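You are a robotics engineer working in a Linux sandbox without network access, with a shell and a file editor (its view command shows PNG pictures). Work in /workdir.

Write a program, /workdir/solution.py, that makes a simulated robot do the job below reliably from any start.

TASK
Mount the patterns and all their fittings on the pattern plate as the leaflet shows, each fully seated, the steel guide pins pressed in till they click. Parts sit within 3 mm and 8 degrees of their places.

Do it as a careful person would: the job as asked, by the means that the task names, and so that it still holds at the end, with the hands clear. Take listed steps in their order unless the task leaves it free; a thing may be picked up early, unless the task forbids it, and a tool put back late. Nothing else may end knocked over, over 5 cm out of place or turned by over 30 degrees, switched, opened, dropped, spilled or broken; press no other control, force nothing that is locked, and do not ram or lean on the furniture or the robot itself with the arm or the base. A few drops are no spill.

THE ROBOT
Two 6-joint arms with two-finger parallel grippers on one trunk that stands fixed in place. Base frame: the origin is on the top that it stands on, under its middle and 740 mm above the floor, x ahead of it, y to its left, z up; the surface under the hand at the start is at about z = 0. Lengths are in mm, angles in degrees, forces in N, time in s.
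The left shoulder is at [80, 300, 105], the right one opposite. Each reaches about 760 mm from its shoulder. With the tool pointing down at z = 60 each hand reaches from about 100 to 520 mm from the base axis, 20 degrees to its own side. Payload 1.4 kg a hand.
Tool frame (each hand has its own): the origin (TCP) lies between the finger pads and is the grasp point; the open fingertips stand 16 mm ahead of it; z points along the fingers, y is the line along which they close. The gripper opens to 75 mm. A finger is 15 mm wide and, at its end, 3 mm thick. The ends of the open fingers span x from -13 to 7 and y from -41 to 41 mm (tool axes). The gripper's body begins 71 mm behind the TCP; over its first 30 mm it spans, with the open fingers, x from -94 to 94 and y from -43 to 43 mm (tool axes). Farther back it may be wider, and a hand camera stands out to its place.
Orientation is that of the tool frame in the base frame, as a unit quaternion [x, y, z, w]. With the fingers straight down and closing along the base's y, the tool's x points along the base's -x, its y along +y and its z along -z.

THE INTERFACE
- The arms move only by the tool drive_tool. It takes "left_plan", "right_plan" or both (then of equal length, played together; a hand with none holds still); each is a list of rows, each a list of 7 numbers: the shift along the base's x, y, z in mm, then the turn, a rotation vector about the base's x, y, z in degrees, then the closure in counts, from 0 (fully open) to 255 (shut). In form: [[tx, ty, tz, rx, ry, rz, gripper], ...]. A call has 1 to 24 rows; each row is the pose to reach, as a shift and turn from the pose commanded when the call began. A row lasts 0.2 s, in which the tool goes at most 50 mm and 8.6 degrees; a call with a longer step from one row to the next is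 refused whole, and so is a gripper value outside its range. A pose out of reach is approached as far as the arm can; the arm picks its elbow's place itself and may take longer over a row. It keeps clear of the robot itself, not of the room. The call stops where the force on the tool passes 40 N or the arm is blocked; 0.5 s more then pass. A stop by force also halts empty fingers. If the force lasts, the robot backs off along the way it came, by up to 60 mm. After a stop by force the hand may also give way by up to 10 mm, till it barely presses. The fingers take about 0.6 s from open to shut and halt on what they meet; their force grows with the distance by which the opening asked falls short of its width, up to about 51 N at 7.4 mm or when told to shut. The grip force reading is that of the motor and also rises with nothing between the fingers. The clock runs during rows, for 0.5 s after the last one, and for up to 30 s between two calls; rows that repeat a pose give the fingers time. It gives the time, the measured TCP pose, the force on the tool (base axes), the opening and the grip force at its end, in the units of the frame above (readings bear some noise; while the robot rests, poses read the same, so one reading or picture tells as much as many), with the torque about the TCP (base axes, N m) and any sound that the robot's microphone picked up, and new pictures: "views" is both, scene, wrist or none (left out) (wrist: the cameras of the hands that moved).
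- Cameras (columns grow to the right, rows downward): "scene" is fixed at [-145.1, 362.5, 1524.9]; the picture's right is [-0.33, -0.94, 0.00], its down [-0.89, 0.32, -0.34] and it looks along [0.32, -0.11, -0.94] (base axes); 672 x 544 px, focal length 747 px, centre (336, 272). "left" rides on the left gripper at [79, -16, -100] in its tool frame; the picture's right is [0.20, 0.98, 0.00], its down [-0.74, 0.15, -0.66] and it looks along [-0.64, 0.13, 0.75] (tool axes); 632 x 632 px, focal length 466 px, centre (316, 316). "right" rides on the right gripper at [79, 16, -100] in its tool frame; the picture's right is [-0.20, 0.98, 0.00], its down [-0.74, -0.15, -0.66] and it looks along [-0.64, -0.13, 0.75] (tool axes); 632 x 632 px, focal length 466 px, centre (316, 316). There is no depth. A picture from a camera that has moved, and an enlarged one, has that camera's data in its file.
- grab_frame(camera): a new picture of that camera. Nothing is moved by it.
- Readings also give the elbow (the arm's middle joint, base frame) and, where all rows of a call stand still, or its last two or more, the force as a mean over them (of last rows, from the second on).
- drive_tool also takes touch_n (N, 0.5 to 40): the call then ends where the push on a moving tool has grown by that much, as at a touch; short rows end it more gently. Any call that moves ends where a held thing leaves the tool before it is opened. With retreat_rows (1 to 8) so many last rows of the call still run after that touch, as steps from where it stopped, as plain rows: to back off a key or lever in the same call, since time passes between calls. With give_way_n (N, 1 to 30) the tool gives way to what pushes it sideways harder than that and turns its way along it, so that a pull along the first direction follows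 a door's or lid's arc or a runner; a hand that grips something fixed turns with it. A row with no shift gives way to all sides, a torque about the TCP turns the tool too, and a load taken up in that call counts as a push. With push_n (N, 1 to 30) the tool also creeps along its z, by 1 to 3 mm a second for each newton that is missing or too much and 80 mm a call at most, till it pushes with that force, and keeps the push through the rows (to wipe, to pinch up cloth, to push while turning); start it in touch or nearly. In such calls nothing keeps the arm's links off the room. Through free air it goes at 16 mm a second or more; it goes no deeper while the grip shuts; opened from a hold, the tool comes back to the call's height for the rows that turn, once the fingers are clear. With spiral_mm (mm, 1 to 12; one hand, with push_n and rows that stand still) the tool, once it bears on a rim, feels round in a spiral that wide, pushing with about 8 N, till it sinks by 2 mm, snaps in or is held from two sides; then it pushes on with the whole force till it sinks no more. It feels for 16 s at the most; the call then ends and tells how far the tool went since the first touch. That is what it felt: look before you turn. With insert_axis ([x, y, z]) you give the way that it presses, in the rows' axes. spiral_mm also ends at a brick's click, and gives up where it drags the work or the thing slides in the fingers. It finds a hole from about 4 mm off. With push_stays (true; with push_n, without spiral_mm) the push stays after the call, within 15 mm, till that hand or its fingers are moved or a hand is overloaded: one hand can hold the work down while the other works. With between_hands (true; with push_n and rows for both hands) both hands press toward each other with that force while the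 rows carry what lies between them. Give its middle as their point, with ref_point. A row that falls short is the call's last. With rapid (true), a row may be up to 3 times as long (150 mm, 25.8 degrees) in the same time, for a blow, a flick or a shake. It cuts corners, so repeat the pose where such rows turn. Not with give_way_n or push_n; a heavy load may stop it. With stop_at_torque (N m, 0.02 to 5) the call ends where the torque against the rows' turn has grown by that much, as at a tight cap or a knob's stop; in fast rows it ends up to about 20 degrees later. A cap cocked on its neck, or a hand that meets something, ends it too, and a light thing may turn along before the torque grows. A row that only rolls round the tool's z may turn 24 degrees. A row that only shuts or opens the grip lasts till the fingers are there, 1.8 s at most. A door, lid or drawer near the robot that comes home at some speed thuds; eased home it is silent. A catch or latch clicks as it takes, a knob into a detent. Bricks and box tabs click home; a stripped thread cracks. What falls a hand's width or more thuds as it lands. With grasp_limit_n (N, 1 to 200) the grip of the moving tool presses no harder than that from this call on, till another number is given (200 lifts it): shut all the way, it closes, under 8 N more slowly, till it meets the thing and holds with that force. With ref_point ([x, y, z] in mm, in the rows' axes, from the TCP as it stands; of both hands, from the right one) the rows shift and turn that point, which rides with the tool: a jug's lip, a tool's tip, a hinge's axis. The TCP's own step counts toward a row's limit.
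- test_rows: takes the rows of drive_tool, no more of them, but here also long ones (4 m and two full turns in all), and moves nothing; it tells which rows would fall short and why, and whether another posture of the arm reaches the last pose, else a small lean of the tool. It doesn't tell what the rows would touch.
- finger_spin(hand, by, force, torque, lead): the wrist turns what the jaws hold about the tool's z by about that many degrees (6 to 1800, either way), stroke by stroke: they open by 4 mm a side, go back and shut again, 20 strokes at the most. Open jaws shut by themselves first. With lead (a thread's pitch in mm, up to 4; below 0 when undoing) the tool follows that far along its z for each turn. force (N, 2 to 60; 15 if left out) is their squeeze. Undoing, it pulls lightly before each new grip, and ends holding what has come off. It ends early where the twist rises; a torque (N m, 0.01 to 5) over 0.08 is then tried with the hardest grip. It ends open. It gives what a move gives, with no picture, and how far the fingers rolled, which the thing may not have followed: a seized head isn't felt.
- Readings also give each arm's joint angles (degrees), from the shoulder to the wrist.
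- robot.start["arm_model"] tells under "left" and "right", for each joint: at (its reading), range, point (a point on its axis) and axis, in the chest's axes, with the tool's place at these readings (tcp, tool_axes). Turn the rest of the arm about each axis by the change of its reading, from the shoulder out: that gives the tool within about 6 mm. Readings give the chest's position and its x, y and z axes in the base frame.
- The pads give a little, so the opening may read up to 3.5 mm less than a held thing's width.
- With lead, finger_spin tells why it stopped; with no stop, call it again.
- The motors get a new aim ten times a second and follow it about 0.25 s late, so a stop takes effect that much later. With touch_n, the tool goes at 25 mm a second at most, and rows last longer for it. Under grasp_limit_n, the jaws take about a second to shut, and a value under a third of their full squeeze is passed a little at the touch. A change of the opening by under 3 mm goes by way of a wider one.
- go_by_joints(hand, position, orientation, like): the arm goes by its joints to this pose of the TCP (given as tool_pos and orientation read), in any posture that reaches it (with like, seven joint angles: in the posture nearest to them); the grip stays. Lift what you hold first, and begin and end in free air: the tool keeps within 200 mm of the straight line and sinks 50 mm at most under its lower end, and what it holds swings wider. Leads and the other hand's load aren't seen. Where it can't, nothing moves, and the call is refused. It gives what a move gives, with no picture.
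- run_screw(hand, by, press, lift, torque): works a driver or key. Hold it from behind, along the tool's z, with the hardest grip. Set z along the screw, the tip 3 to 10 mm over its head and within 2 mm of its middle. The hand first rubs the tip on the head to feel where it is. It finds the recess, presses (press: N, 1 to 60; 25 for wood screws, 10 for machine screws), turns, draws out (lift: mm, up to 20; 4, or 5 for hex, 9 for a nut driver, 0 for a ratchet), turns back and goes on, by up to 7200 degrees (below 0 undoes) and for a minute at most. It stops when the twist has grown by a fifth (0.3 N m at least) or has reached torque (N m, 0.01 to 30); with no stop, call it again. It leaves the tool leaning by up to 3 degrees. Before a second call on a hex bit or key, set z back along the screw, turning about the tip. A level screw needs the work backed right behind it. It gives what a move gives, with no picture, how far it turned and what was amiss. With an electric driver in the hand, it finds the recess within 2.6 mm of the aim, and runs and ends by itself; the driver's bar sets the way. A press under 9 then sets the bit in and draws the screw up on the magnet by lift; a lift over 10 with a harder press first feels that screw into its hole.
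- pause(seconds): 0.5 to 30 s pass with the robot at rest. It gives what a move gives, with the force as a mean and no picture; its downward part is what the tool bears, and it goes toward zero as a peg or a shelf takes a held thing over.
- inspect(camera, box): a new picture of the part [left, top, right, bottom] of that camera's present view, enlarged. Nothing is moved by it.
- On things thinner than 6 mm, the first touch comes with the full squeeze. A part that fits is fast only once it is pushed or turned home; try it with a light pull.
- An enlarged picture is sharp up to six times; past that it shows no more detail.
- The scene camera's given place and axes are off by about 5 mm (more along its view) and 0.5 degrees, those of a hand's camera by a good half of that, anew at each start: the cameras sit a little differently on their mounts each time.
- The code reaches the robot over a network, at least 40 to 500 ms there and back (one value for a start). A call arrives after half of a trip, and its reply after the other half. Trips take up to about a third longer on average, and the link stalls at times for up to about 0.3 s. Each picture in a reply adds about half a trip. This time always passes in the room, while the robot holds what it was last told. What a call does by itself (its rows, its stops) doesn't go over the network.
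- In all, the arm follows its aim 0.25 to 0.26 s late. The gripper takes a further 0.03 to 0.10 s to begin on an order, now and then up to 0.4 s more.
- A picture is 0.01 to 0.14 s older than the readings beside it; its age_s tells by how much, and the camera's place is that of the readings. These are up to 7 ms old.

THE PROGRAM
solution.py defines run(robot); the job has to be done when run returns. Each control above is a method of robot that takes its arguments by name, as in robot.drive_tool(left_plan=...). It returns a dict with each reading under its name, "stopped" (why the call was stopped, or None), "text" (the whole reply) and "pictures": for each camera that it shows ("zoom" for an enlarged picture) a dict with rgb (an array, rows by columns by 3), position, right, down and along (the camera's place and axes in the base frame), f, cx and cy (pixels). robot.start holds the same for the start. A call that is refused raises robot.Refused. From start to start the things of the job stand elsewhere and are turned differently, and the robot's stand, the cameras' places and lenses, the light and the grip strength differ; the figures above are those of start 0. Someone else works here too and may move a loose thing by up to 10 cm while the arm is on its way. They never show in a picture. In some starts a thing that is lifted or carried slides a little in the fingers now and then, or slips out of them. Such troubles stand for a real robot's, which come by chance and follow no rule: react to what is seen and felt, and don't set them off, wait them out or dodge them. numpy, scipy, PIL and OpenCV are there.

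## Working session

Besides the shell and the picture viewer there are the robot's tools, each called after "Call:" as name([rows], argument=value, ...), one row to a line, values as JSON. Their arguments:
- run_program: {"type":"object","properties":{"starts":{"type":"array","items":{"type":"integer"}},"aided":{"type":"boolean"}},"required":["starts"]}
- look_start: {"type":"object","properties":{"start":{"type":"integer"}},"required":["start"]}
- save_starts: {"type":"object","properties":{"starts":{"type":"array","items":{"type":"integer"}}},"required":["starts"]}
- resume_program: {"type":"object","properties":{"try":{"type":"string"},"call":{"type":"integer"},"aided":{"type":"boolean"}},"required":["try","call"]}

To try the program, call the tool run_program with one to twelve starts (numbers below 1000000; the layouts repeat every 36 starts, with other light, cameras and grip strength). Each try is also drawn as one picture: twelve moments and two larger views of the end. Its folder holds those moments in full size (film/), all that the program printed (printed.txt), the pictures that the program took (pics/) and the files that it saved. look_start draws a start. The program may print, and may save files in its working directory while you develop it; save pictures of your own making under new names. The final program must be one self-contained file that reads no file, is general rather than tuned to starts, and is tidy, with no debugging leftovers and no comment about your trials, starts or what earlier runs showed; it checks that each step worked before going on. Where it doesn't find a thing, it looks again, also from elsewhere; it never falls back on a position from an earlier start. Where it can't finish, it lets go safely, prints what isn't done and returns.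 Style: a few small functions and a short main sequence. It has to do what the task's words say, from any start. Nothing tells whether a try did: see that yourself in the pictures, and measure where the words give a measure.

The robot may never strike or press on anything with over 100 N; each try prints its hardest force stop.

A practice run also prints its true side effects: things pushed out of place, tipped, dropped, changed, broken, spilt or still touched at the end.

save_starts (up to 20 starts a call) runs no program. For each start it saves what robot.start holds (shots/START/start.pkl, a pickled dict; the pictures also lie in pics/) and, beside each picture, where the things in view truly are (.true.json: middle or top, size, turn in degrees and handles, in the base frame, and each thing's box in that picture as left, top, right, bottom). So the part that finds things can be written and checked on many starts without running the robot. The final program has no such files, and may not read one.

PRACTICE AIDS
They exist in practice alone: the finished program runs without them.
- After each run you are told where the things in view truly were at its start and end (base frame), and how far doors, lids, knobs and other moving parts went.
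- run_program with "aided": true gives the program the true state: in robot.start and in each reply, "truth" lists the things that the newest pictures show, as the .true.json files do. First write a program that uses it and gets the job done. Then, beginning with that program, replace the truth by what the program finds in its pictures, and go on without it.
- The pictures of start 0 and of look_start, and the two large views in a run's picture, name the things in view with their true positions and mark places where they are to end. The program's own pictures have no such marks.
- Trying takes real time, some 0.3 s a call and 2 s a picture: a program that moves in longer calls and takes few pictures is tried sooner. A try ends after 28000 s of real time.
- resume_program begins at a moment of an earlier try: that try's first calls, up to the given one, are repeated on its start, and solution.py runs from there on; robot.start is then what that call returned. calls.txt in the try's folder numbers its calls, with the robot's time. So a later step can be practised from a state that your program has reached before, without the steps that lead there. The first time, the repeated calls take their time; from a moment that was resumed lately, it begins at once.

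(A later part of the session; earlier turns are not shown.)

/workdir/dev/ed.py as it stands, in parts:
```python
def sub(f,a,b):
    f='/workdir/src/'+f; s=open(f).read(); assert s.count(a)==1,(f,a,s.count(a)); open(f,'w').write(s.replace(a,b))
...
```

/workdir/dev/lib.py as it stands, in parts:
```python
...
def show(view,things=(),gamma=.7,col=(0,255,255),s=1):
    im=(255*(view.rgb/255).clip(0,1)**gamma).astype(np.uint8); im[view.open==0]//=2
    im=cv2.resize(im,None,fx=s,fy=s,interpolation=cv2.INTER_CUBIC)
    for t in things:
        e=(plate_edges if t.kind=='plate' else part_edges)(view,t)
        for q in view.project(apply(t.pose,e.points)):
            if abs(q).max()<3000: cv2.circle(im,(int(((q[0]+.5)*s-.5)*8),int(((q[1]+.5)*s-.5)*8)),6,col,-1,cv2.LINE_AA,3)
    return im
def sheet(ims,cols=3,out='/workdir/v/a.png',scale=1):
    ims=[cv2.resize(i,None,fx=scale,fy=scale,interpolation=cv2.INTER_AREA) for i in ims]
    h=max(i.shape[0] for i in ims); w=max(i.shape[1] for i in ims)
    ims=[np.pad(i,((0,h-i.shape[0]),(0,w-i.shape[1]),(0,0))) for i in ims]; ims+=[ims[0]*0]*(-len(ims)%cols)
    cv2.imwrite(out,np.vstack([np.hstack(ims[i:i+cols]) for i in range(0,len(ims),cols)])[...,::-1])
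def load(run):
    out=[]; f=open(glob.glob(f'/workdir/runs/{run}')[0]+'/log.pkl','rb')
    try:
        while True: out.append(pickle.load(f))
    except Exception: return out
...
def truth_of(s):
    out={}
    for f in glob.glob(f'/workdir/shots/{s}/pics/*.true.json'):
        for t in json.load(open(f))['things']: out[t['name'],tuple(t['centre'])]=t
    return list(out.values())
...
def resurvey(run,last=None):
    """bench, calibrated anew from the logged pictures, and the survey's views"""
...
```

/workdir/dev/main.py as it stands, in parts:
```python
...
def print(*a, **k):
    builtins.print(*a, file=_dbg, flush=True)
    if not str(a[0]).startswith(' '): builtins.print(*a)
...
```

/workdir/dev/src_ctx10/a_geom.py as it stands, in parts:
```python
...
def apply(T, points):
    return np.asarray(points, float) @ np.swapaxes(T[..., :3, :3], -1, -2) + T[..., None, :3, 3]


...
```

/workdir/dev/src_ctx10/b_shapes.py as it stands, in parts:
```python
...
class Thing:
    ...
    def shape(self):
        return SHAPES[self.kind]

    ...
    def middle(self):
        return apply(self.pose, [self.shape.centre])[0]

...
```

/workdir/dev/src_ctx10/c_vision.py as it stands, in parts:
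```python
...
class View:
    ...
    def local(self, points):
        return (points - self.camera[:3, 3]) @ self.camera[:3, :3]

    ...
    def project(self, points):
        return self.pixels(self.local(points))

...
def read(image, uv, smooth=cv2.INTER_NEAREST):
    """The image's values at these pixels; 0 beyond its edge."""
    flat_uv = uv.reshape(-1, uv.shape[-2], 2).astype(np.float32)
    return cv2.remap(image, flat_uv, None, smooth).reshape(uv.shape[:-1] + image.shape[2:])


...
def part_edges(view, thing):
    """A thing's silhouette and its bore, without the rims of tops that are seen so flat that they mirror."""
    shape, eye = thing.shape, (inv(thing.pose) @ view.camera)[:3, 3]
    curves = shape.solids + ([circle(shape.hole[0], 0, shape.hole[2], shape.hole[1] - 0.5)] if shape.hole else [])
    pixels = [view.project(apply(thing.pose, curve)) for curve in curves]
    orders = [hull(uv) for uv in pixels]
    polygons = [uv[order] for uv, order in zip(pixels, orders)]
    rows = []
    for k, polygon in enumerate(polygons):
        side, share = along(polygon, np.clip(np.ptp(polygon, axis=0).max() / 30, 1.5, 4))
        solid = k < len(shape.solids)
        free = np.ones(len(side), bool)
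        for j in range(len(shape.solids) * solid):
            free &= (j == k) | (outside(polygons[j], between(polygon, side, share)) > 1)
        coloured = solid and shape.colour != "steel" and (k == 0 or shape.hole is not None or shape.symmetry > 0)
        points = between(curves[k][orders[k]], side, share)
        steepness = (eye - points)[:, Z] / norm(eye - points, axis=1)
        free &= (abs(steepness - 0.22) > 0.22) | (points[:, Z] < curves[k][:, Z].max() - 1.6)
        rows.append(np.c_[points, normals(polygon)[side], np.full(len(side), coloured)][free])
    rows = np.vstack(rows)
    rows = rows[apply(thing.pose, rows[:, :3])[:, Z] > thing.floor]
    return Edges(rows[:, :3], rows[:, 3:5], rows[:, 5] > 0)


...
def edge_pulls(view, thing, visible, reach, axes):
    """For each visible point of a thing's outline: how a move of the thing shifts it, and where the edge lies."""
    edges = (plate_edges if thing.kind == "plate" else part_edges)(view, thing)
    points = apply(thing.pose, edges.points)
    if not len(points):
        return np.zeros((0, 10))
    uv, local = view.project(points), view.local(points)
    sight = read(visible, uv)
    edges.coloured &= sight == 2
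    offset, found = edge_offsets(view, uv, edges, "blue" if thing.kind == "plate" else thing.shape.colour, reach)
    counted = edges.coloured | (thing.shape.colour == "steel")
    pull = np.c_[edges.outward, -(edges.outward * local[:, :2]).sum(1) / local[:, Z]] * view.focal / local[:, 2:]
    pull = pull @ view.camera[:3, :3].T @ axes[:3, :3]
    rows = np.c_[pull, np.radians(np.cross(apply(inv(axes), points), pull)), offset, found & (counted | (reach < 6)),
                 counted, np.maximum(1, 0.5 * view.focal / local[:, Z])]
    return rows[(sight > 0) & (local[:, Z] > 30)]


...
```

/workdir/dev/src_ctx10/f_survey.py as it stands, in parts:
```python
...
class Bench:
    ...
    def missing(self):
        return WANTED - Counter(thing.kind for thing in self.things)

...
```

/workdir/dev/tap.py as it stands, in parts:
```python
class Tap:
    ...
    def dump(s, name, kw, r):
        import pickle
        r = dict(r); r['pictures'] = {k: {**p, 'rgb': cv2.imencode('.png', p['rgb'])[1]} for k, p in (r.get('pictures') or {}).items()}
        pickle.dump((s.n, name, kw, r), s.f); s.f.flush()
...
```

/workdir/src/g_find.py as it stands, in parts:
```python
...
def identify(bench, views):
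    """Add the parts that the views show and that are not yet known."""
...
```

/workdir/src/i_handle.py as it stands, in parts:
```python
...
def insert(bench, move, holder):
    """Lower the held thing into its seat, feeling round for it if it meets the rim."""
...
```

```bash
cd /workdir && for s in 13 27; do echo == $s; cat runs/043_start$s/dbg.txt | cut -c1-220 | tail -20; done; cat dev/lib.py; cat src/a_geom.py
```

```text
== 13
    spots [(62, [82.0, 155.0, 15.0]), (11, [440.0, -29.0, 11.0]), (3, [190.0, -30.0, 8.0])]
    spots []
    spots [(108, [393.0, -255.0, 21.0]), (11, [440.0, -29.0, 11.0]), (6, [517.0, -117.0, 64.0]), (6, [583.0, -120.0, 11.0]), (5, [580.0, -240.0, 9.0])]
    examine [ 393. -255.   21.] [ 0.6 -2.1  1.4 -0.3 -0.1 -0.1] 178 0
    examine [ 393. -255.   21.] [ 0.9 -0.9 -0.4 -0.  -0.1 -0.1] 231 0
== 27
    spots [(125, [563.0, 192.0, 12.0]), (24, [346.0, 60.0, 12.0]), (2, [490.0, 80.0, 8.0])]
import glob,pickle,sys,time,os,json
for f in sorted(glob.glob('/workdir/src/*.py')): exec(compile(open(f).read(),f,'exec'))
np.set_printoptions(precision=2,suppress=True,linewidth=200)
def cam_of(p):
    U,_,V=np.linalg.svd(np.array([p['right'],p['down'],p['along']]).T); return pose(p['position'],U@V)
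def show(view,things=(),gamma=.7,col=(0,255,255),s=1):
    im=(255*(view.rgb/255).clip(0,1)**gamma).astype(np.uint8); im[view.open==0]//=2
    im=cv2.resize(im,None,fx=s,fy=s,interpolation=cv2.INTER_CUBIC)
    for t in things:
        e=(plate_edges if t.kind=='plate' else part_edges)(view,t)
        for q in view.project(apply(t.pose,e.points)):
            if abs(q).max()<3000: cv2.circle(im,(int(((q[0]+.5)*s-.5)*8),int(((q[1]+.5)*s-.5)*8)),6,col,-1,cv2.LINE_AA,3)
    return im
def sheet(ims,cols=3,out='/workdir/v/a.png',scale=1):
    ims=[cv2.resize(i,None,fx=scale,fy=scale,interpolation=cv2.INTER_AREA) for i in ims]
    h=max(i.shape[0] for i in ims); w=max(i.shape[1] for i in ims)
    ims=[np.pad(i,((0,h-i.shape[0]),(0,w-i.shape[1]),(0,0))) for i in ims]; ims+=[ims[0]*0]*(-len(ims)%cols)
    cv2.imwrite(out,np.vstack([np.hstack(ims[i:i+cols]) for i in range(0,len(ims),cols)])[...,::-1])
def load(run):
    out=[]; f=open(glob.glob(f'/workdir/runs/{run}')[0]+'/log.pkl','rb')
    try:
        while True: out.append(pickle.load(f))
    except Exception: return out
def pic(p): return {**p,'rgb':cv2.imdecode(p['rgb'],cv2.IMREAD_COLOR)} if p['rgb'].ndim<3 else p
class Fake:
    Refused=Exception
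    def __init__(s,L): s.start=dict(L[0][3]); s.start['pictures']={k:pic(p) for k,p in s.start['pictures'].items()}
def views_of(L,b,errors=True):
    """yield (n, view) for hand pictures, replaying the readings"""
    for n,name,kw,rep in L[1:]:
        if 'left_tool_pos' in rep:
            for a in b.arms: a.note(rep)
        if name=='grab_frame' and kw['camera']!='scene':
            a=b.arms[kw['camera']=='right']; p=pic(rep['pictures'][kw['camera']])
            class R: grab_frame=staticmethod(lambda camera:{'pictures':{camera:p}})
            a.robot=R; v=b.look(a); v.n=n; yield v
def scene_of(L,k=-1):
    p=pic([r['pictures']['scene'] for _,_,_,r in L if 'scene' in r['pictures']][k]); return View(p,cam_of(p))
def survey_of(run):
    L=load(run); b=Bench(Fake(L)); e,P=pickle.load(open(f'/workdir/runs/{run}/cal.pkl','rb'))
    for a,x in zip(b.arms,e): a.errors=x
    b.plate=Thing('plate',P); return b,list(views_of(L,b))
def truth_of(s):
    out={}
    for f in glob.glob(f'/workdir/shots/{s}/pics/*.true.json'):
        for t in json.load(open(f))['things']: out[t['name'],tuple(t['centre'])]=t
    return list(out.values())
def fits_of(run):
    L={n:rep for n,_,_,rep in load(run)}; f=open(glob.glob(f'/workdir/runs/{run}')[0]+'/fits.pkl','rb')
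    while True:
        try: d=pickle.load(f)
        except Exception: return
        n=d['n']
        while not L[n]['pictures']: n-=1
        d['view']=View(pic(next(iter(L[n]['pictures'].values()))),d['camera']); d['view'].open=cv2.imdecode(d['open'],0)
        T=[Thing(*t) for t in d['all']]; d['things']=[T[i] for i in d['things']]; d['others']=[T[i] for i in d['others']]
        yield d
def overlay(d,move=None,s=1,zoom=None):
    move=d['move'] if move is None else move; v=d['view']; T=[replace(t,pose=move@t.pose) for t in d['things']]
    im=show(v,T,s=s)
    if zoom:
        c=v.project(d['axes'][None,:3,3] if d['axes'] is not None else T[0].middle[None])[0].clip(zoom,632-zoom).astype(int)
        im=im[(c[1]-zoom)*s:(c[1]+zoom)*s,(c[0]-zoom)*s:(c[0]+zoom)*s].copy()
    cv2.putText(im,f"{d['n']} {d['who']} {d['share']:.2f}",(3,16),0,.6,(255,255,0),2); return im
def bench_of(path):
    g=dict(globals()); src=open('/workdir/dev/main.py').read(); exec(src[src.index('def restore'):src.index('def begin')],g)
    return g['restore'](None,pickle.load(open('/workdir/runs/'+path,'rb')))
def view_file(b,arm,path):
    p=json.load(open(path+'.json')); p['rgb']=cv2.imread(path+'.png')[...,::-1]
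    class R: grab_frame=staticmethod(lambda camera:{'pictures':{camera:p}})
    arm.robot=R; return b.look(arm)
def resurvey(run,last=None):
    """bench, calibrated anew from the logged pictures, and the survey's views"""
    L=load(run); b=Bench(Fake(L))
    if last is None:
        snaps=sorted(int(f.split('_')[-1][:-4]) for f in glob.glob(f'/workdir/runs/{run}/snap_*.pkl')); last=snaps[0] if snaps else len(L)
    L=[x for x in L if x[0]<=last]
    b.plate=max((find_plate(scene_of(L,k)) for k in (0,-1)),key=lambda p:p.score); leaf=inv(b.plate.pose)@b.leaflet.pose
    for a in b.arms: b.choose_rest(a,(70,35,0))
    V=[]; cnt=Counter()
    for v in views_of(L,b):
        V.append(v); cnt[v.arm]+=1
        if cnt[v.arm]<=10:
            s=sight_plate(v,b.plate,11 if sum(x.arm is v.arm for x in b.sightings)<4 else 5)
            if s: b.sightings.append(s); adjust(b.arms,b.plate,b.sightings)
    b.leaflet.pose=b.plate.pose@leaf
    for v in V: v.camera=v.arm.camera(v.q)
    b.mounted=[b.plate]+[Thing("bush", b.plate.pose @ flat(x, y, PLATE_TOP), PLATE_TOP) for x, y in BUSHES]
    b.things=b.mounted+find_rack(b,V); return b,V
"""Mount the patterns and their fittings on the pattern plate, in the leaflet's order.

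Lengths are in mm and angles in degrees. A pose is a 4 x 4 matrix; joints are
(yaw, shoulder, elbow, wrist pitch, wrist swing, roll).
"""
from collections import Counter
from contextlib import suppress
from dataclasses import dataclass, replace
from functools import cache, cached_property
from itertools import chain, islice, product

import cv2
import numpy as np
from numpy.linalg import inv, norm
from scipy.optimize import least_squares
from scipy.spatial import ConvexHull
from scipy.spatial.transform import Rotation

# ---------------------------------------------------------------- geometry

X, Y, Z = 0, 1, 2


def rot(axis, degrees):
    """Rotation matrices about one axis, for any array of angles."""
    angle = np.radians(degrees)
    i, j = (axis + 1) % 3, (axis + 2) % 3
    R = np.zeros(np.shape(angle) + (3, 3))
    R[..., axis, axis] = 1
    R[..., i, i] = R[..., j, j] = np.cos(angle)
    R[..., j, i], R[..., i, j] = np.sin(angle), -np.sin(angle)
    return R


def pose(p=(0, 0, 0), R=np.eye(3)):
    T = np.zeros(np.broadcast_shapes(np.shape(R)[:-2], np.shape(p)[:-1]) + (4, 4))
    T[..., :3, :3], T[..., :3, 3], T[..., 3, 3] = R, p, 1
    return T


def flat(x, y, z=0, yaw=0):
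    return pose((x, y, z), rot(Z, yaw))


def lifted(T, dz):
    return pose(np.multiply.outer(dz, (0, 0, 1))) @ T


def apply(T, points):
    return np.asarray(points, float) @ np.swapaxes(T[..., :3, :3], -1, -2) + T[..., None, :3, 3]


def twist(d):
    """The pose of a shift and a rotation vector."""
    d = np.asarray(d, float)
    turns = Rotation.from_rotvec(d[..., 3:].reshape(-1, 3), degrees=True).as_matrix()
    return pose(d[..., :3], turns.reshape(d.shape[:-1] + (3, 3)))


def untwist(T):
    return np.concatenate([T[..., :3, 3], Rotation.from_matrix(T[..., :3, :3]).as_rotvec(degrees=True)], -1)


def gap(A, B):
    """Shift and turn from pose A to pose B, in the axes they are given in."""
    return untwist(pose(B[..., :3, 3] - A[..., :3, 3], B[..., :3, :3] @ np.swapaxes(A[..., :3, :3], -1, -2)))


def yaw_of(T):
    return np.degrees(np.arctan2(T[0, 1] * -1, T[1, 1]))


# -------------------------------------------------------------- kinematics

SHOULDER, UPPER_ARM, FOREARM, WRIST, HAND = (20, 0, 105), 264, (-60, 0, 245), 74, (44, 0, 166.3)


def links(q):
    """Poses of upper arm, forearm, wrist and tool in the frame of an arm's foot."""
    q = np.asarray(q, float)
    upper = pose(R=rot(Z, q[..., 0])) @ pose(SHOULDER, rot(Y, q[..., 1]))
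    fore = upper @ pose((0, 0, UPPER_ARM), rot(Y, q[..., 2]))
    wrist = fore @ pose(FOREARM, rot(Y, q[..., 3]))
    return upper, fore, wrist, wrist @ pose((0, 0, WRIST), rot(X, q[..., 4]) @ rot(Z, q[..., 5])) @ pose(HAND)


def joints_for(T):
    """Joints that put the tool at T, in the frame of an arm's foot; NaN where it is too far."""
    R = T[..., :3, :3]
    w = T[..., :3, 3] - R @ HAND
    yaw = np.degrees(np.arctan2(w[..., 1], w[..., 0]))
    M = rot(Z, -yaw) @ R
    pitch = np.arctan2(M[..., 0, 2], M[..., 2, 2]) % (2 * np.pi)
    r = np.hypot(w[..., 0], w[..., 1]) - SHOULDER[0] - WRIST * np.sin(pitch)
    z = w[..., 2] - SHOULDER[2] - WRIST * np.cos(pitch)
    fore = norm(FOREARM)
    cosine = (r * r + z * z - UPPER_ARM ** 2 - fore ** 2) / (2 * UPPER_ARM * fore)
    bend = np.arccos(np.where(abs(cosine) < 1, cosine, np.nan))
    shoulder = np.arctan2(r, z) - np.arctan2(fore * np.sin(bend), UPPER_ARM + fore * np.cos(bend))
    elbow = bend + np.arctan2(-FOREARM[0], FOREARM[2])
    swing, roll = np.arcsin(np.clip(-M[..., 1, 2], -1, 1)), np.arctan2(M[..., 1, 0], M[..., 1, 1])
    return np.degrees(np.stack([np.radians(yaw), shoulder, elbow, pitch - shoulder - elbow, swing, roll], -1))


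def pointing(yaw, tilt):
    """Fingers down, leaning by tilt toward the heading yaw, and closing across it."""
    return rot(Z, yaw) @ rot(Y, 180 - np.asarray(tilt))
```

```bash
cd /workdir && cat src/f_survey.py
```

```text
# ---------------------------------------------------- calibration and survey

ARM_DOUBT = np.array([8, 8, 4, 1, 1, 2, 0.01, 3, 3, 3, 3, 3, 2.5, 2.5, 4, 0.4, 0.4, 0.4])
UNSEEN = [slab(box(290, 0, 900, 1900), 100)]


@dataclass
class Sighting:
    arm: Arm
    q: np.ndarray
    local: np.ndarray  # the plate's pose in the camera's frame
    weight: np.ndarray


def adjust(arms, plate, sightings):
    """Find the arms' errors and the plate's place that explain all sightings best."""
    q, weights = np.array([s.q for s in sightings]), np.array([s.weight for s in sightings])
    measured, doubt = inv([s.local for s in sightings]), np.r_[ARM_DOUBT, ARM_DOUBT, 30, 30, 10]

    def misfit(x):
        cameras = np.zeros((len(q), 4, 4))
        for k, arm in enumerate(arms):
            own = [s.arm is arm for s in sightings]
            cameras[own] = arm.camera(q[own], x[18 * k:18 * k + 18])
        errors = untwist(measured @ inv(cameras) @ plate.pose @ flat(*x[36:38], 0, x[38]))
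        return np.r_[(weights @ errors[..., None]).ravel(), x / doubt]

    start = np.r_[arms[0].errors, arms[1].errors, 0, 0, 0]
    x = least_squares(misfit, start, x_scale=doubt, loss="soft_l1", f_scale=2.5, max_nfev=12).x
    arms[0].errors, arms[1].errors = x[:18], x[18:36]
    plate.pose = plate.pose @ flat(*x[36:38], 0, x[38])


class Bench:
    """The robot and all that is known of what stands before it."""

    def __init__(self, robot):
        self.robot = robot
        self.arms = [Arm(robot, "left"), Arm(robot, "right")]
        self.plate, self.things, self.mounted, self.sightings, self.unseen = None, [], [], [], UNSEEN
        self.last_seen, first = {}, self.overview(robot.start)
        self.table, self.leaflet = find_table(first), find_leaflet(first)

    def overview(self, reply=None):
        picture = (reply or self.robot.grab_frame(camera="scene"))["pictures"]["scene"]
        return View(picture, camera_pose(picture))

    def walls(self):
        """Walls and other furniture may begin a little beyond the table's far edge and ends."""
        (_, right), (back, left) = self.table
        return [slab(box(x, y, length, width), 2000) for x, y, length, width in
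                ((back + 190, 0, 400, 3000), (300, max(left + 100, 430) + 500, 2000, 1000), (300, min(right - 100, -430) - 500, 2000, 1000))]

    def missing(self):
        return WANTED - Counter(thing.kind for thing in self.things)

    def lacking(self):
        return WANTED - Counter(thing.kind for thing in self.mounted)

    def parts(self):
        return [thing for thing in self.things if thing.kind not in ("plate", "rack")]

    def loose(self):
        return [thing for thing in self.things if thing.kind in WANTED and thing not in self.mounted]

    def forget(self, thing, point):
        """Strike a thing from the list; it is to be sought round the point."""
        self.things.remove(thing)
        self.last_seen[thing.kind] = point * (1, 1, 0)

    def level(self, point):
        """The height of what lies under a point; None where no part can be."""
        low, high = self.table
        if (point[:2] < low - 40).any() or (point[:2] > high + 40).any() or min(norm(point[:2] - a.foot[:2, 3]) for a in self.arms) < 50:
            return None
        boards = [thing for thing in self.things if thing not in self.parts()]
        return PLATE_TOP * any((abs(apply(inv(t.pose), [point])[0]) < t.shape.corners.max(0))[:2].all() for t in boards)

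    def other(self, arm):
        return self.arms[arm is self.arms[0]]

    def room(self, arm=None, without=None):
        """All that an arm must keep clear of, the other arm at its rest included."""
        standing = [solid for thing in self.things if thing is not without for solid in thing.solids]
        idle = [*self.other(arm).solids(self.other(arm).rest), column(*self.other(arm).foot[:2, 3], 76, 110, 200)] if arm else []
        return Room(MAST + FEET + SOLES + self.walls() + self.leaflet.solids + self.unseen + standing, idle)

    def travel(self, arm, goal, room=None):
        """Bring an arm to a joint setting, with the other one out of its way."""
        if goal is not arm.rest:
            self.park(self.other(arm))
        load = arm.held and apply(arm.hold, arm.held.shape.probes)
        arm.follow(find_route(arm, room or self.room(arm, arm.held), goal, load))

    def park(self, arm):
        if abs(arm.rest - arm.q).max() > 8:
            self.travel(arm, arm.rest)

    def choose_rest(self, arm, swings):
        """Let the arm rest folded up, swung outward by the first of these angles for which there is room."""
        options = FOLDED + np.outer(swings, (arm.side, 0, 0, 0, 0, 0))
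        arm.rest = options[np.append(Room(self.walls()).admits(arm, options[:-1], WIDE_OPEN, 25), True).argmax()]

    def look(self, arm):
        idle = self.other(arm)
        return arm.look(MAST + FEET + idle.solids(idle.q))


def viewpoints(arm, room, targets, near, far, count=8000):
    """Joint settings in free air from which the hand's camera looks at one of the targets."""
    distance, heading, dip, roll, aside = RANDOM.uniform((near, 0, 35, 0, -12), (far, 360, 88, 360, 12), (count, 5)).T
    sight = pose(RANDOM.choice(targets, count), rot(Z, heading) @ rot(Y, 90 + dip) @ rot(Z, roll))
    cameras = sight @ pose(np.outer(distance, (0, 0, -1)), rot(Y, aside) @ rot(X, -16))
    q = arm.joints(cameras @ inv(arm.mount @ twist(arm.errors[12:])))
    q = q[(abs(q[:, 0]) < 135) & (q[:, 1] > -40) & (q[:, 2] > 38) & (q[:, 3] > -20) & (abs(q[:, 4]) < 70) & (fold(q) < SAFE_FOLD)]
    return q[room.admits(arm, q, WIDE_OPEN, 25)]


def sees(view, cameras, points, border_px):
    """For each pose of a view's camera and each point, the distance at which it is seen; else infinity."""
    mask = cv2.erode(view.open, np.ones((2 * border_px, 2 * border_px)), borderValue=0)
    local = apply(inv(cameras), points)
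    distance = norm(local, axis=-1)
    steep = cameras[..., None, Z, 3] - points[:, Z] > 0.42 * distance
    return np.where((read(mask, view.pixels(local)) > 0) & (local[..., Z] > 60) & steep, distance, np.inf)


def clarity(view, cameras, points):
    """How well each point shows from each pose of a view's camera; not at all behind the mast or an arm's foot."""
    worth = np.clip((700 - sees(view, cameras, points, 20)) / 250, 0, 1)
    for post in ((0, 0), (60, 300), (60, -300)):
        close = norm(points[:, :2] - post, axis=1) < 200
        offsets, rays = post - points[close, :2], cameras[..., None, :2, 3] - points[close, :2]
        shares = ((offsets * rays).sum(-1) / (rays ** 2).sum(-1)).clip(0, 1)
        worth[..., close] *= norm(shares[..., None] * rays - offsets, axis=-1) > np.minimum(65, norm(offsets, axis=1) - 2)
    return worth


def tour(start, stops):
    """The stops in an order that keeps the moves short."""
    stops = list(stops)
    while stops:
        start = stops.pop(int(np.argmin([norm((stop - start) * (2, 1, 1, 1, 1, 1)) for stop in stops])))
        yield start


def sight_plate(view, plate, swing):
    """Fit the plate in a view whose camera may be turned by up to swing degrees from where it is thought."""
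    turns = grid(*[(-swing, swing, swing / 8)] * 2, (-swing, swing, swing / 3))
    poses = view.camera @ twist(np.c_[0 * turns, turns]) @ inv(view.camera) @ plate.pose
    rough = Thing("plate", poses[recess_match(view, poses).argmax()])
    found = fit(view, [rough], (20, 20, 20, 4, 4, 4), 16, rough.pose)
    if found.share < 0.6 or found.count < 150:
        return None
    local = inv(view.camera) @ found.move @ rough.pose
    unsteady = untwist(inv(local) @ twist(np.diag([0.25] * 3 + [0.05] * 3)) @ local)
    return Sighting(view.arm, view.q, local, np.linalg.cholesky(inv(4 * found.spread + unsteady.T @ unsteady)).T)


def views_from(bench, arm, room, stops):
    """A view from each of the stops that the arm can get to."""
    for q in stops:
        try:
            bench.travel(arm, q, room)
        except Failure:
            continue
        yield bench.look(arm)


def calibrate(bench, arm, count=10):
    """Look at the plate from many postures, and learn from that where the arm truly is."""
    room, done, views = bench.room(arm), [], []
    edge = apply(bench.plate.pose, RECESS_EDGE[::10])
    stops = viewpoints(arm, room, edge, 200, 520, 24000)
    distance = sees(arm.blank_view(arm.q), arm.camera(stops), edge, 40)
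    worth = (350 / np.maximum(distance, 350)).mean(1)
    stops = stops[np.argsort(-worth)[:len(stops) // 3]]
    chosen = [stops[0]]
    while len(chosen) < count:
        chosen.append(stops[norm((stops[:, None] - chosen) * (1.5, 1.5, 1, 1, 0.7, 0.5), axis=2).min(1).argmax()])
    for view in views_from(bench, arm, room, tour(chosen[0], chosen)):
        views.append(view)
        seen = sight_plate(view, bench.plate, 11 if len(done) < 4 else 5)
        if seen:
            done.append(seen)
            adjust(bench.arms, bench.plate, bench.sightings + done)
    bench.sightings += done
    for view in views:
        view.camera = arm.camera(view.q)
    return views


def sweep(bench, arm, places, times, earlier=(), limit=12):
    """Views that, with the earlier ones, show each of the places several times and from different sides."""
    room, wanted, chosen = bench.room(arm), np.full(len(places), float(times)), []
    for view in earlier:
        wanted = np.maximum(wanted - clarity(view, view.camera, places), 0)
    stops = viewpoints(arm, room, places[wanted >= np.median(wanted)], 260, 520, 12000)
    if not len(stops):
        return []
    cameras = arm.camera(stops)
    worth = clarity(arm.blank_view(arm.q), cameras, places)
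    while len(chosen) < limit:
        gain = np.minimum(worth, wanted) @ wanted ** 2
        best = gain.argmax()
        if gain[best] < 0.01 * len(places):
            break
        chosen.append(stops[best])
        wanted = np.maximum(wanted - worth[best], 0)
        worth *= np.clip(norm(cameras[:, :3, 3] - cameras[best, :3, 3], axis=1) / 120, 0, 1)[:, None] ** 0.3
    return list(views_from(bench, arm, room, tour(arm.q, chosen)))


def territory(bench, arm):
    """Places on the table that this arm is to search."""
    low, high = bench.table
    places = np.insert(grid((low[X] + 20, high[X] - 60, 30), (low[Y] + 40, high[Y] - 40, 30)), 2, 20, 1)
    own, other = (norm(places[:, :2] - a.foot[:2, 3], axis=1) for a in (arm, bench.other(arm)))
    return places[(own > 70) & (own < 740) & (own < other + 60)]
```

```bash
cd /workdir && cat > /tmp/e.py <<'E'
import sys; sys.path.insert(0,'/workdir/dev')
from ed import *
sub('src/c_vision.py','''    flat_uv = uv.reshape(-1, uv.shape[-2], 2).astype(np.float32)
    return cv2.remap(image, flat_uv, None, smooth).reshape(uv.shape[:-1] + image.shape[2:])''',
'''    count = uv.size // 2
    table = np.zeros((1 + count // 256, 256, 2), np.float32)
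    table.reshape(-1, 2)[:count] = uv.reshape(-1, 2)
    return cv2.remap(image, table, None, smooth).reshape((-1,) + image.shape[2:])[:count].reshape(uv.shape[:-1] + image.shape[2:])''')
sub('src/c_vision.py','''    pixels = [view.project(apply(thing.pose, curve)) for curve in curves]
''','''    pixels = [view.project(apply(thing.pose, curve)) for curve in curves]
''')
E
cat dev/ed.py; sed -n 1,75p src/b_shapes.py
```

```text
def sub(f,a,b):
    f='/workdir/src/'+f; s=open(f).read(); assert s.count(a)==1,(f,a,s.count(a)); open(f,'w').write(s.replace(a,b))
def cut(f,a,b,new):
    f='/workdir/src/'+f; s=open(f).read(); i=s.index(a); j=s.index(b,i+1) if b else len(s); open(f,'w').write(s[:i]+new+s[j:])


# ------------------------------------------------------------------ shapes

PLATE_TOP, RECESS_FLOOR, PLAY, RACK_TOP = 20, 14, 0.95, 20
RING = rot(Z, np.arange(0, 360, 10))[:, :, X]


def circle(x, y, radius, z=0):
    return RING * radius + (x, y, z)


def hull(points):
    return cv2.convexHull(points[:, :2].astype(np.float32), returnPoints=False)[:, 0]


def box(x, y, length, width, corner=0.01):
    """The four corner circles of a rounded rectangle."""
    return [(x + i * (length / 2 - corner), y + j * (width / 2 - corner), corner) for i in (-1, 1) for j in (-1, 1)]


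def border(circles, grow=0):
    """The convex outline round some circles, counter-clockwise."""
    points = np.vstack([circle(x, y, r + grow) for x, y, r in circles])
    return points[hull(points)]


def slab(circles, top, bottom=0, bevel=1):
    return np.vstack([border(circles, grow) + (0, 0, z) for grow, z in ((0, bottom), (0, top - bevel), (-bevel, top))])


def lathe(*profile):
    return np.vstack([circle(0, 0, r, z) for r, z in profile])


def arch(radius, width, bottom, top):
    half = circle(0, 0, radius)[:19]
    side = np.vstack([np.c_[half[:, X], half[:, Z], half[:, Y] + top - radius], [(-radius, 0, bottom), (radius, 0, bottom)]])
    return np.vstack([side + (0, y, 0) for y in (-width / 2, width / 2)])


def pin(colour, radius, *profile):
    peg = profile[0][1]
    return Shape(colour, [lathe(*profile), lathe((radius - 1, 0), (radius, 1), (radius, peg))], None, 0, peg)


@dataclass
class Shape:
    colour: str
    solids: list  # convex point sets, the foot at z = 0
    hole: tuple = None  # x, z and radius of the mouth of its hole
    symmetry: int = 360  # the least turn after which it looks the same; 0 if it is round
    peg: float = 0  # the length of its peg, if it is a pin

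    @cached_property
    def corners(self):
        points = np.vstack(self.solids)
        return points[ConvexHull(points).vertices]

    @cached_property
    def faces(self):
        """For each solid, the planes round it."""
        return [np.unique(ConvexHull(solid).equations.round(3), axis=0) for solid in self.solids]

    @cached_property
    def centre(self):
        return (self.corners.min(0) + self.corners.max(0)) / 2

    @cached_property
    def probes(self):
        """Its corners, and points round its foot."""
        foot = self.corners[hull(self.corners[:, :2])] * (1, 1, 0)
        return np.vstack([self.corners[::3], between(foot, *along(foot, 6))[:0 if self.peg else None]])

    @cached_property
```

```bash
cd /workdir && cat > /tmp/e.py <<'E'
import sys; sys.path.insert(0,'/workdir/dev')
from ed import *
sub('c_vision.py','''    flat_uv = uv.reshape(-1, uv.shape[-2], 2).astype(np.float32)
    return cv2.remap(image, flat_uv, None, smooth).reshape(uv.shape[:-1] + image.shape[2:])''',
'''    count = uv.size // 2
    table = np.zeros((1 + count // 256, 256, 2), np.float32)
    table.reshape(-1, 2)[:count] = uv.reshape(-1, 2)
    values = cv2.remap(image, table, None, smooth).reshape((-1,) + image.shape[2:])
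    return values[:count].reshape(uv.shape[:-1] + image.shape[2:])''')
sub('c_vision.py','''    edges = (plate_edges if thing.kind == "plate" else part_edges)(view, thing)
    points = apply(thing.pose, edges.points)
    if not len(points):
        return np.zeros((0, 10))
''','''    if thing.kind != "plate" and view.local(thing.corners)[:, Z].min() < 25:
        return np.zeros((0, 10))
    edges = (plate_edges if thing.kind == "plate" else part_edges)(view, thing)
    points = apply(thing.pose, edges.points)
    if not len(points):
        return np.zeros((0, 10))
''')
E
python3 /tmp/e.py
cat > /tmp/a.py <<'E'
import sys; sys.path.insert(0,'/workdir/dev')
exec(open('/workdir/dev/lib.py').read())
run=sys.argv[1]
L=load(run)
print([ (n,name) for n,name,kw,r in L if name=='grab_frame'][-45:])
b,V=resurvey(run,int(sys.argv[2]))
identify(b,V[::-1])
print(b.missing())
for t in b.things: print(t.kind,t.middle.round(),round(float(t.score),2))
pickle.dump(0,open('/tmp/x','wb'))
E
python3 /tmp/a.py 043_start27 110 2>&1 | tail -32 & python3 /tmp/a.py 043_start13 110 2>&1 | tail -32; wait
```

```text
[(53, 'grab_frame'), (57, 'grab_frame'), (59, 'grab_frame'), (61, 'grab_frame'), (63, 'grab_frame'), (65, 'grab_frame'), (67, 'grab_frame'), (69, 'grab_frame'), (71, 'grab_frame'), (74, 'grab_frame'), (76, 'grab_frame'), (78, 'grab_frame'), (80, 'grab_frame'), (82, 'grab_frame'), (84, 'grab_frame'), (86, 'grab_frame'), (88, 'grab_frame'), (90, 'grab_frame'), (92, 'grab_frame'), (94, 'grab_frame'), (96, 'grab_frame'), (98, 'grab_frame'), (100, 'grab_frame'), (104, 'grab_frame'), (106, 'grab_frame'), (108, 'grab_frame'), (110, 'grab_frame'), (113, 'grab_frame'), (115, 'grab_frame'), (117, 'grab_frame'), (120, 'grab_frame'), (124, 'grab_frame'), (126, 'grab_frame'), (128, 'grab_frame'),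 (131, 'grab_frame'), (133, 'grab_frame'), (135, 'grab_frame'), (137, 'grab_frame'), (140, 'grab_frame'), (143, 'grab_frame'), (145, 'grab_frame'), (147, 'grab_frame'), (149, 'grab_frame'), (152, 'grab_frame'), (154, 'grab_frame')]
Counter({'guide pin': 1})
plate [357. 219.  10.] 0.5
bush [439.  55.  27.] 0.0
bush [275. 382.  27.] 0.0
rack [ 374. -168.   10.] 7.81
riser pin [ 413. -271.   31.] 0.94
core print [ 593. -232.   16.] 0.94
riser pin [ 585. -102.   31.] 0.94
sprue pin [455. -21.  41.] 0.94
bearing pattern [334. 629.  25.] 0.93
core print [238. -51.  16.] 0.92
flange pattern [205. 579.  17.] 0.92
core print [ 463. -264.   16.] 0.9
sprue base [592.  22.  12.] 0.9
guide pin [191. -15.  32.] 0.9
runner bar [456. 675.  11.] 0.89
lever pattern [479. 497.  15.] 0.89
gate block [ 138. -253.    9.] 0.88
gate block [502. 104.   9.] 0.84
gate block [ 219. -144.    9.] 0.84
wheel pattern [301. 485.  16.] 0.83
runner bar [631. 682.  11.] 0.8
gate block [201. 116.   9.] 0.79
[(35, 'grab_frame'), (37, 'grab_frame'), (39, 'grab_frame'), (41, 'grab_frame'), (43, 'grab_frame'), (45, 'grab_frame'), (48, 'grab_frame'), (50, 'grab_frame'), (52, 'grab_frame'), (56, 'grab_frame'), (58, 'grab_frame'), (60, 'grab_frame'), (62, 'grab_frame'), (64, 'grab_frame'), (66, 'grab_frame'), (68, 'grab_frame'), (70, 'grab_frame'), (72, 'grab_frame'), (74, 'grab_frame'), (76, 'grab_frame'), (78, 'grab_frame'), (80, 'grab_frame'), (82, 'grab_frame'), (84, 'grab_frame'), (86, 'grab_frame'), (88, 'grab_frame'), (90, 'grab_frame'), (92, 'grab_frame'), (94, 'grab_frame'), (96, 'grab_frame'), (98, 'grab_frame'), (101, 'grab_frame'), (103, 'grab_frame'), (105, 'grab_frame'), (107, 'grab_frame'), (109, 'grab_frame'), (112, 'grab_frame'), (115, 'grab_frame'), (117, 'grab_frame'), (119, 'grab_frame'), (121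, 'grab_frame'), (123, 'grab_frame'), (126, 'grab_frame'), (128, 'grab_frame'), (130, 'grab_frame')]
Counter({'guide pin': 1})
plate [347. 324.  10.] 0.46
bush [433. 163.  27.] 0.0
bush [261. 485.  27.] 0.0
rack [376. -64.  10.] 6.08
core print [132. 158.  16.] 0.94
core print [ 92. -21.  16.] 0.94
riser pin [504.  91.  31.] 0.93
sprue pin [ 378. -206.   41.] 0.93
riser pin [348.  82.  31.] 0.93
flange pattern [257. 649.  17.] 0.93
core print [557. 242.  16.] 0.93
runner bar [137. 505.  12.] 0.92
lever pattern [355. 610.  16.] 0.9
gate block [545. -53.   9.] 0.9
wheel pattern [387. 828.  16.] 0.89
sprue base [ 499. -235.   12.] 0.88
gate block [204. 160.   9.] 0.87
gate block [615.  -1.   9.] 0.87
bearing pattern [519. 519.  25.] 0.86
runner bar [510. 669.  11.] 0.84
gate block [297.  72.   9.] 0.76
guide pin [193. -68.  32.] 0.76
```

```bash
cd /workdir && ls shots | tr '\n' ' '; cat > /tmp/a.py <<'E'
import sys; sys.path.insert(0,'/workdir/dev')
exec(open('/workdir/dev/lib.py').read())
print([ (t['name'],t['centre']) for t in truth_of(13) if 'pin' in t['name']])
run=sys.argv[1]; spot=np.array(eval(sys.argv[3]),float)
b,V=resurvey(run,int(sys.argv[2]))
ims=[]
for v in V:
    uv=v.project(spot[None])[0]; d=v.local(spot)[Z]
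    if d>60 and (uv>10).all() and (uv<622).all():
        r=int(50*466/d); im=np.pad(show(v),((r,r),(r,r),(0,0))); u,w=uv.astype(int)
        im=cv2.resize(im[w:w+2*r,u:u+2*r],(240,240)); cv2.putText(im,f"{v.n} {d:.0f}",(3,16),0,.6,(255,255,0),2); ims.append(im)
sheet(ims,6,out=sys.argv[4])
E
python3 /tmp/a.py 043_start27 130 "[563,192,12]" v/a.png & python3 /tmp/a.py 043_start13 154 "[82,155,15]" v/b.png; wait
```

```text
0 1 10 11 12 13 14 15 16 17 18 19 2 20 21 22 23 3 4 5 6 7 8 9 [('riser pin', [577.0, -99.0, 31.0]), ('riser pin', [408.0, -267.0, 31.0])]
[('riser pin', [577.0, -99.0, 31.0]), ('riser pin', [408.0, -267.0, 31.0])]
```

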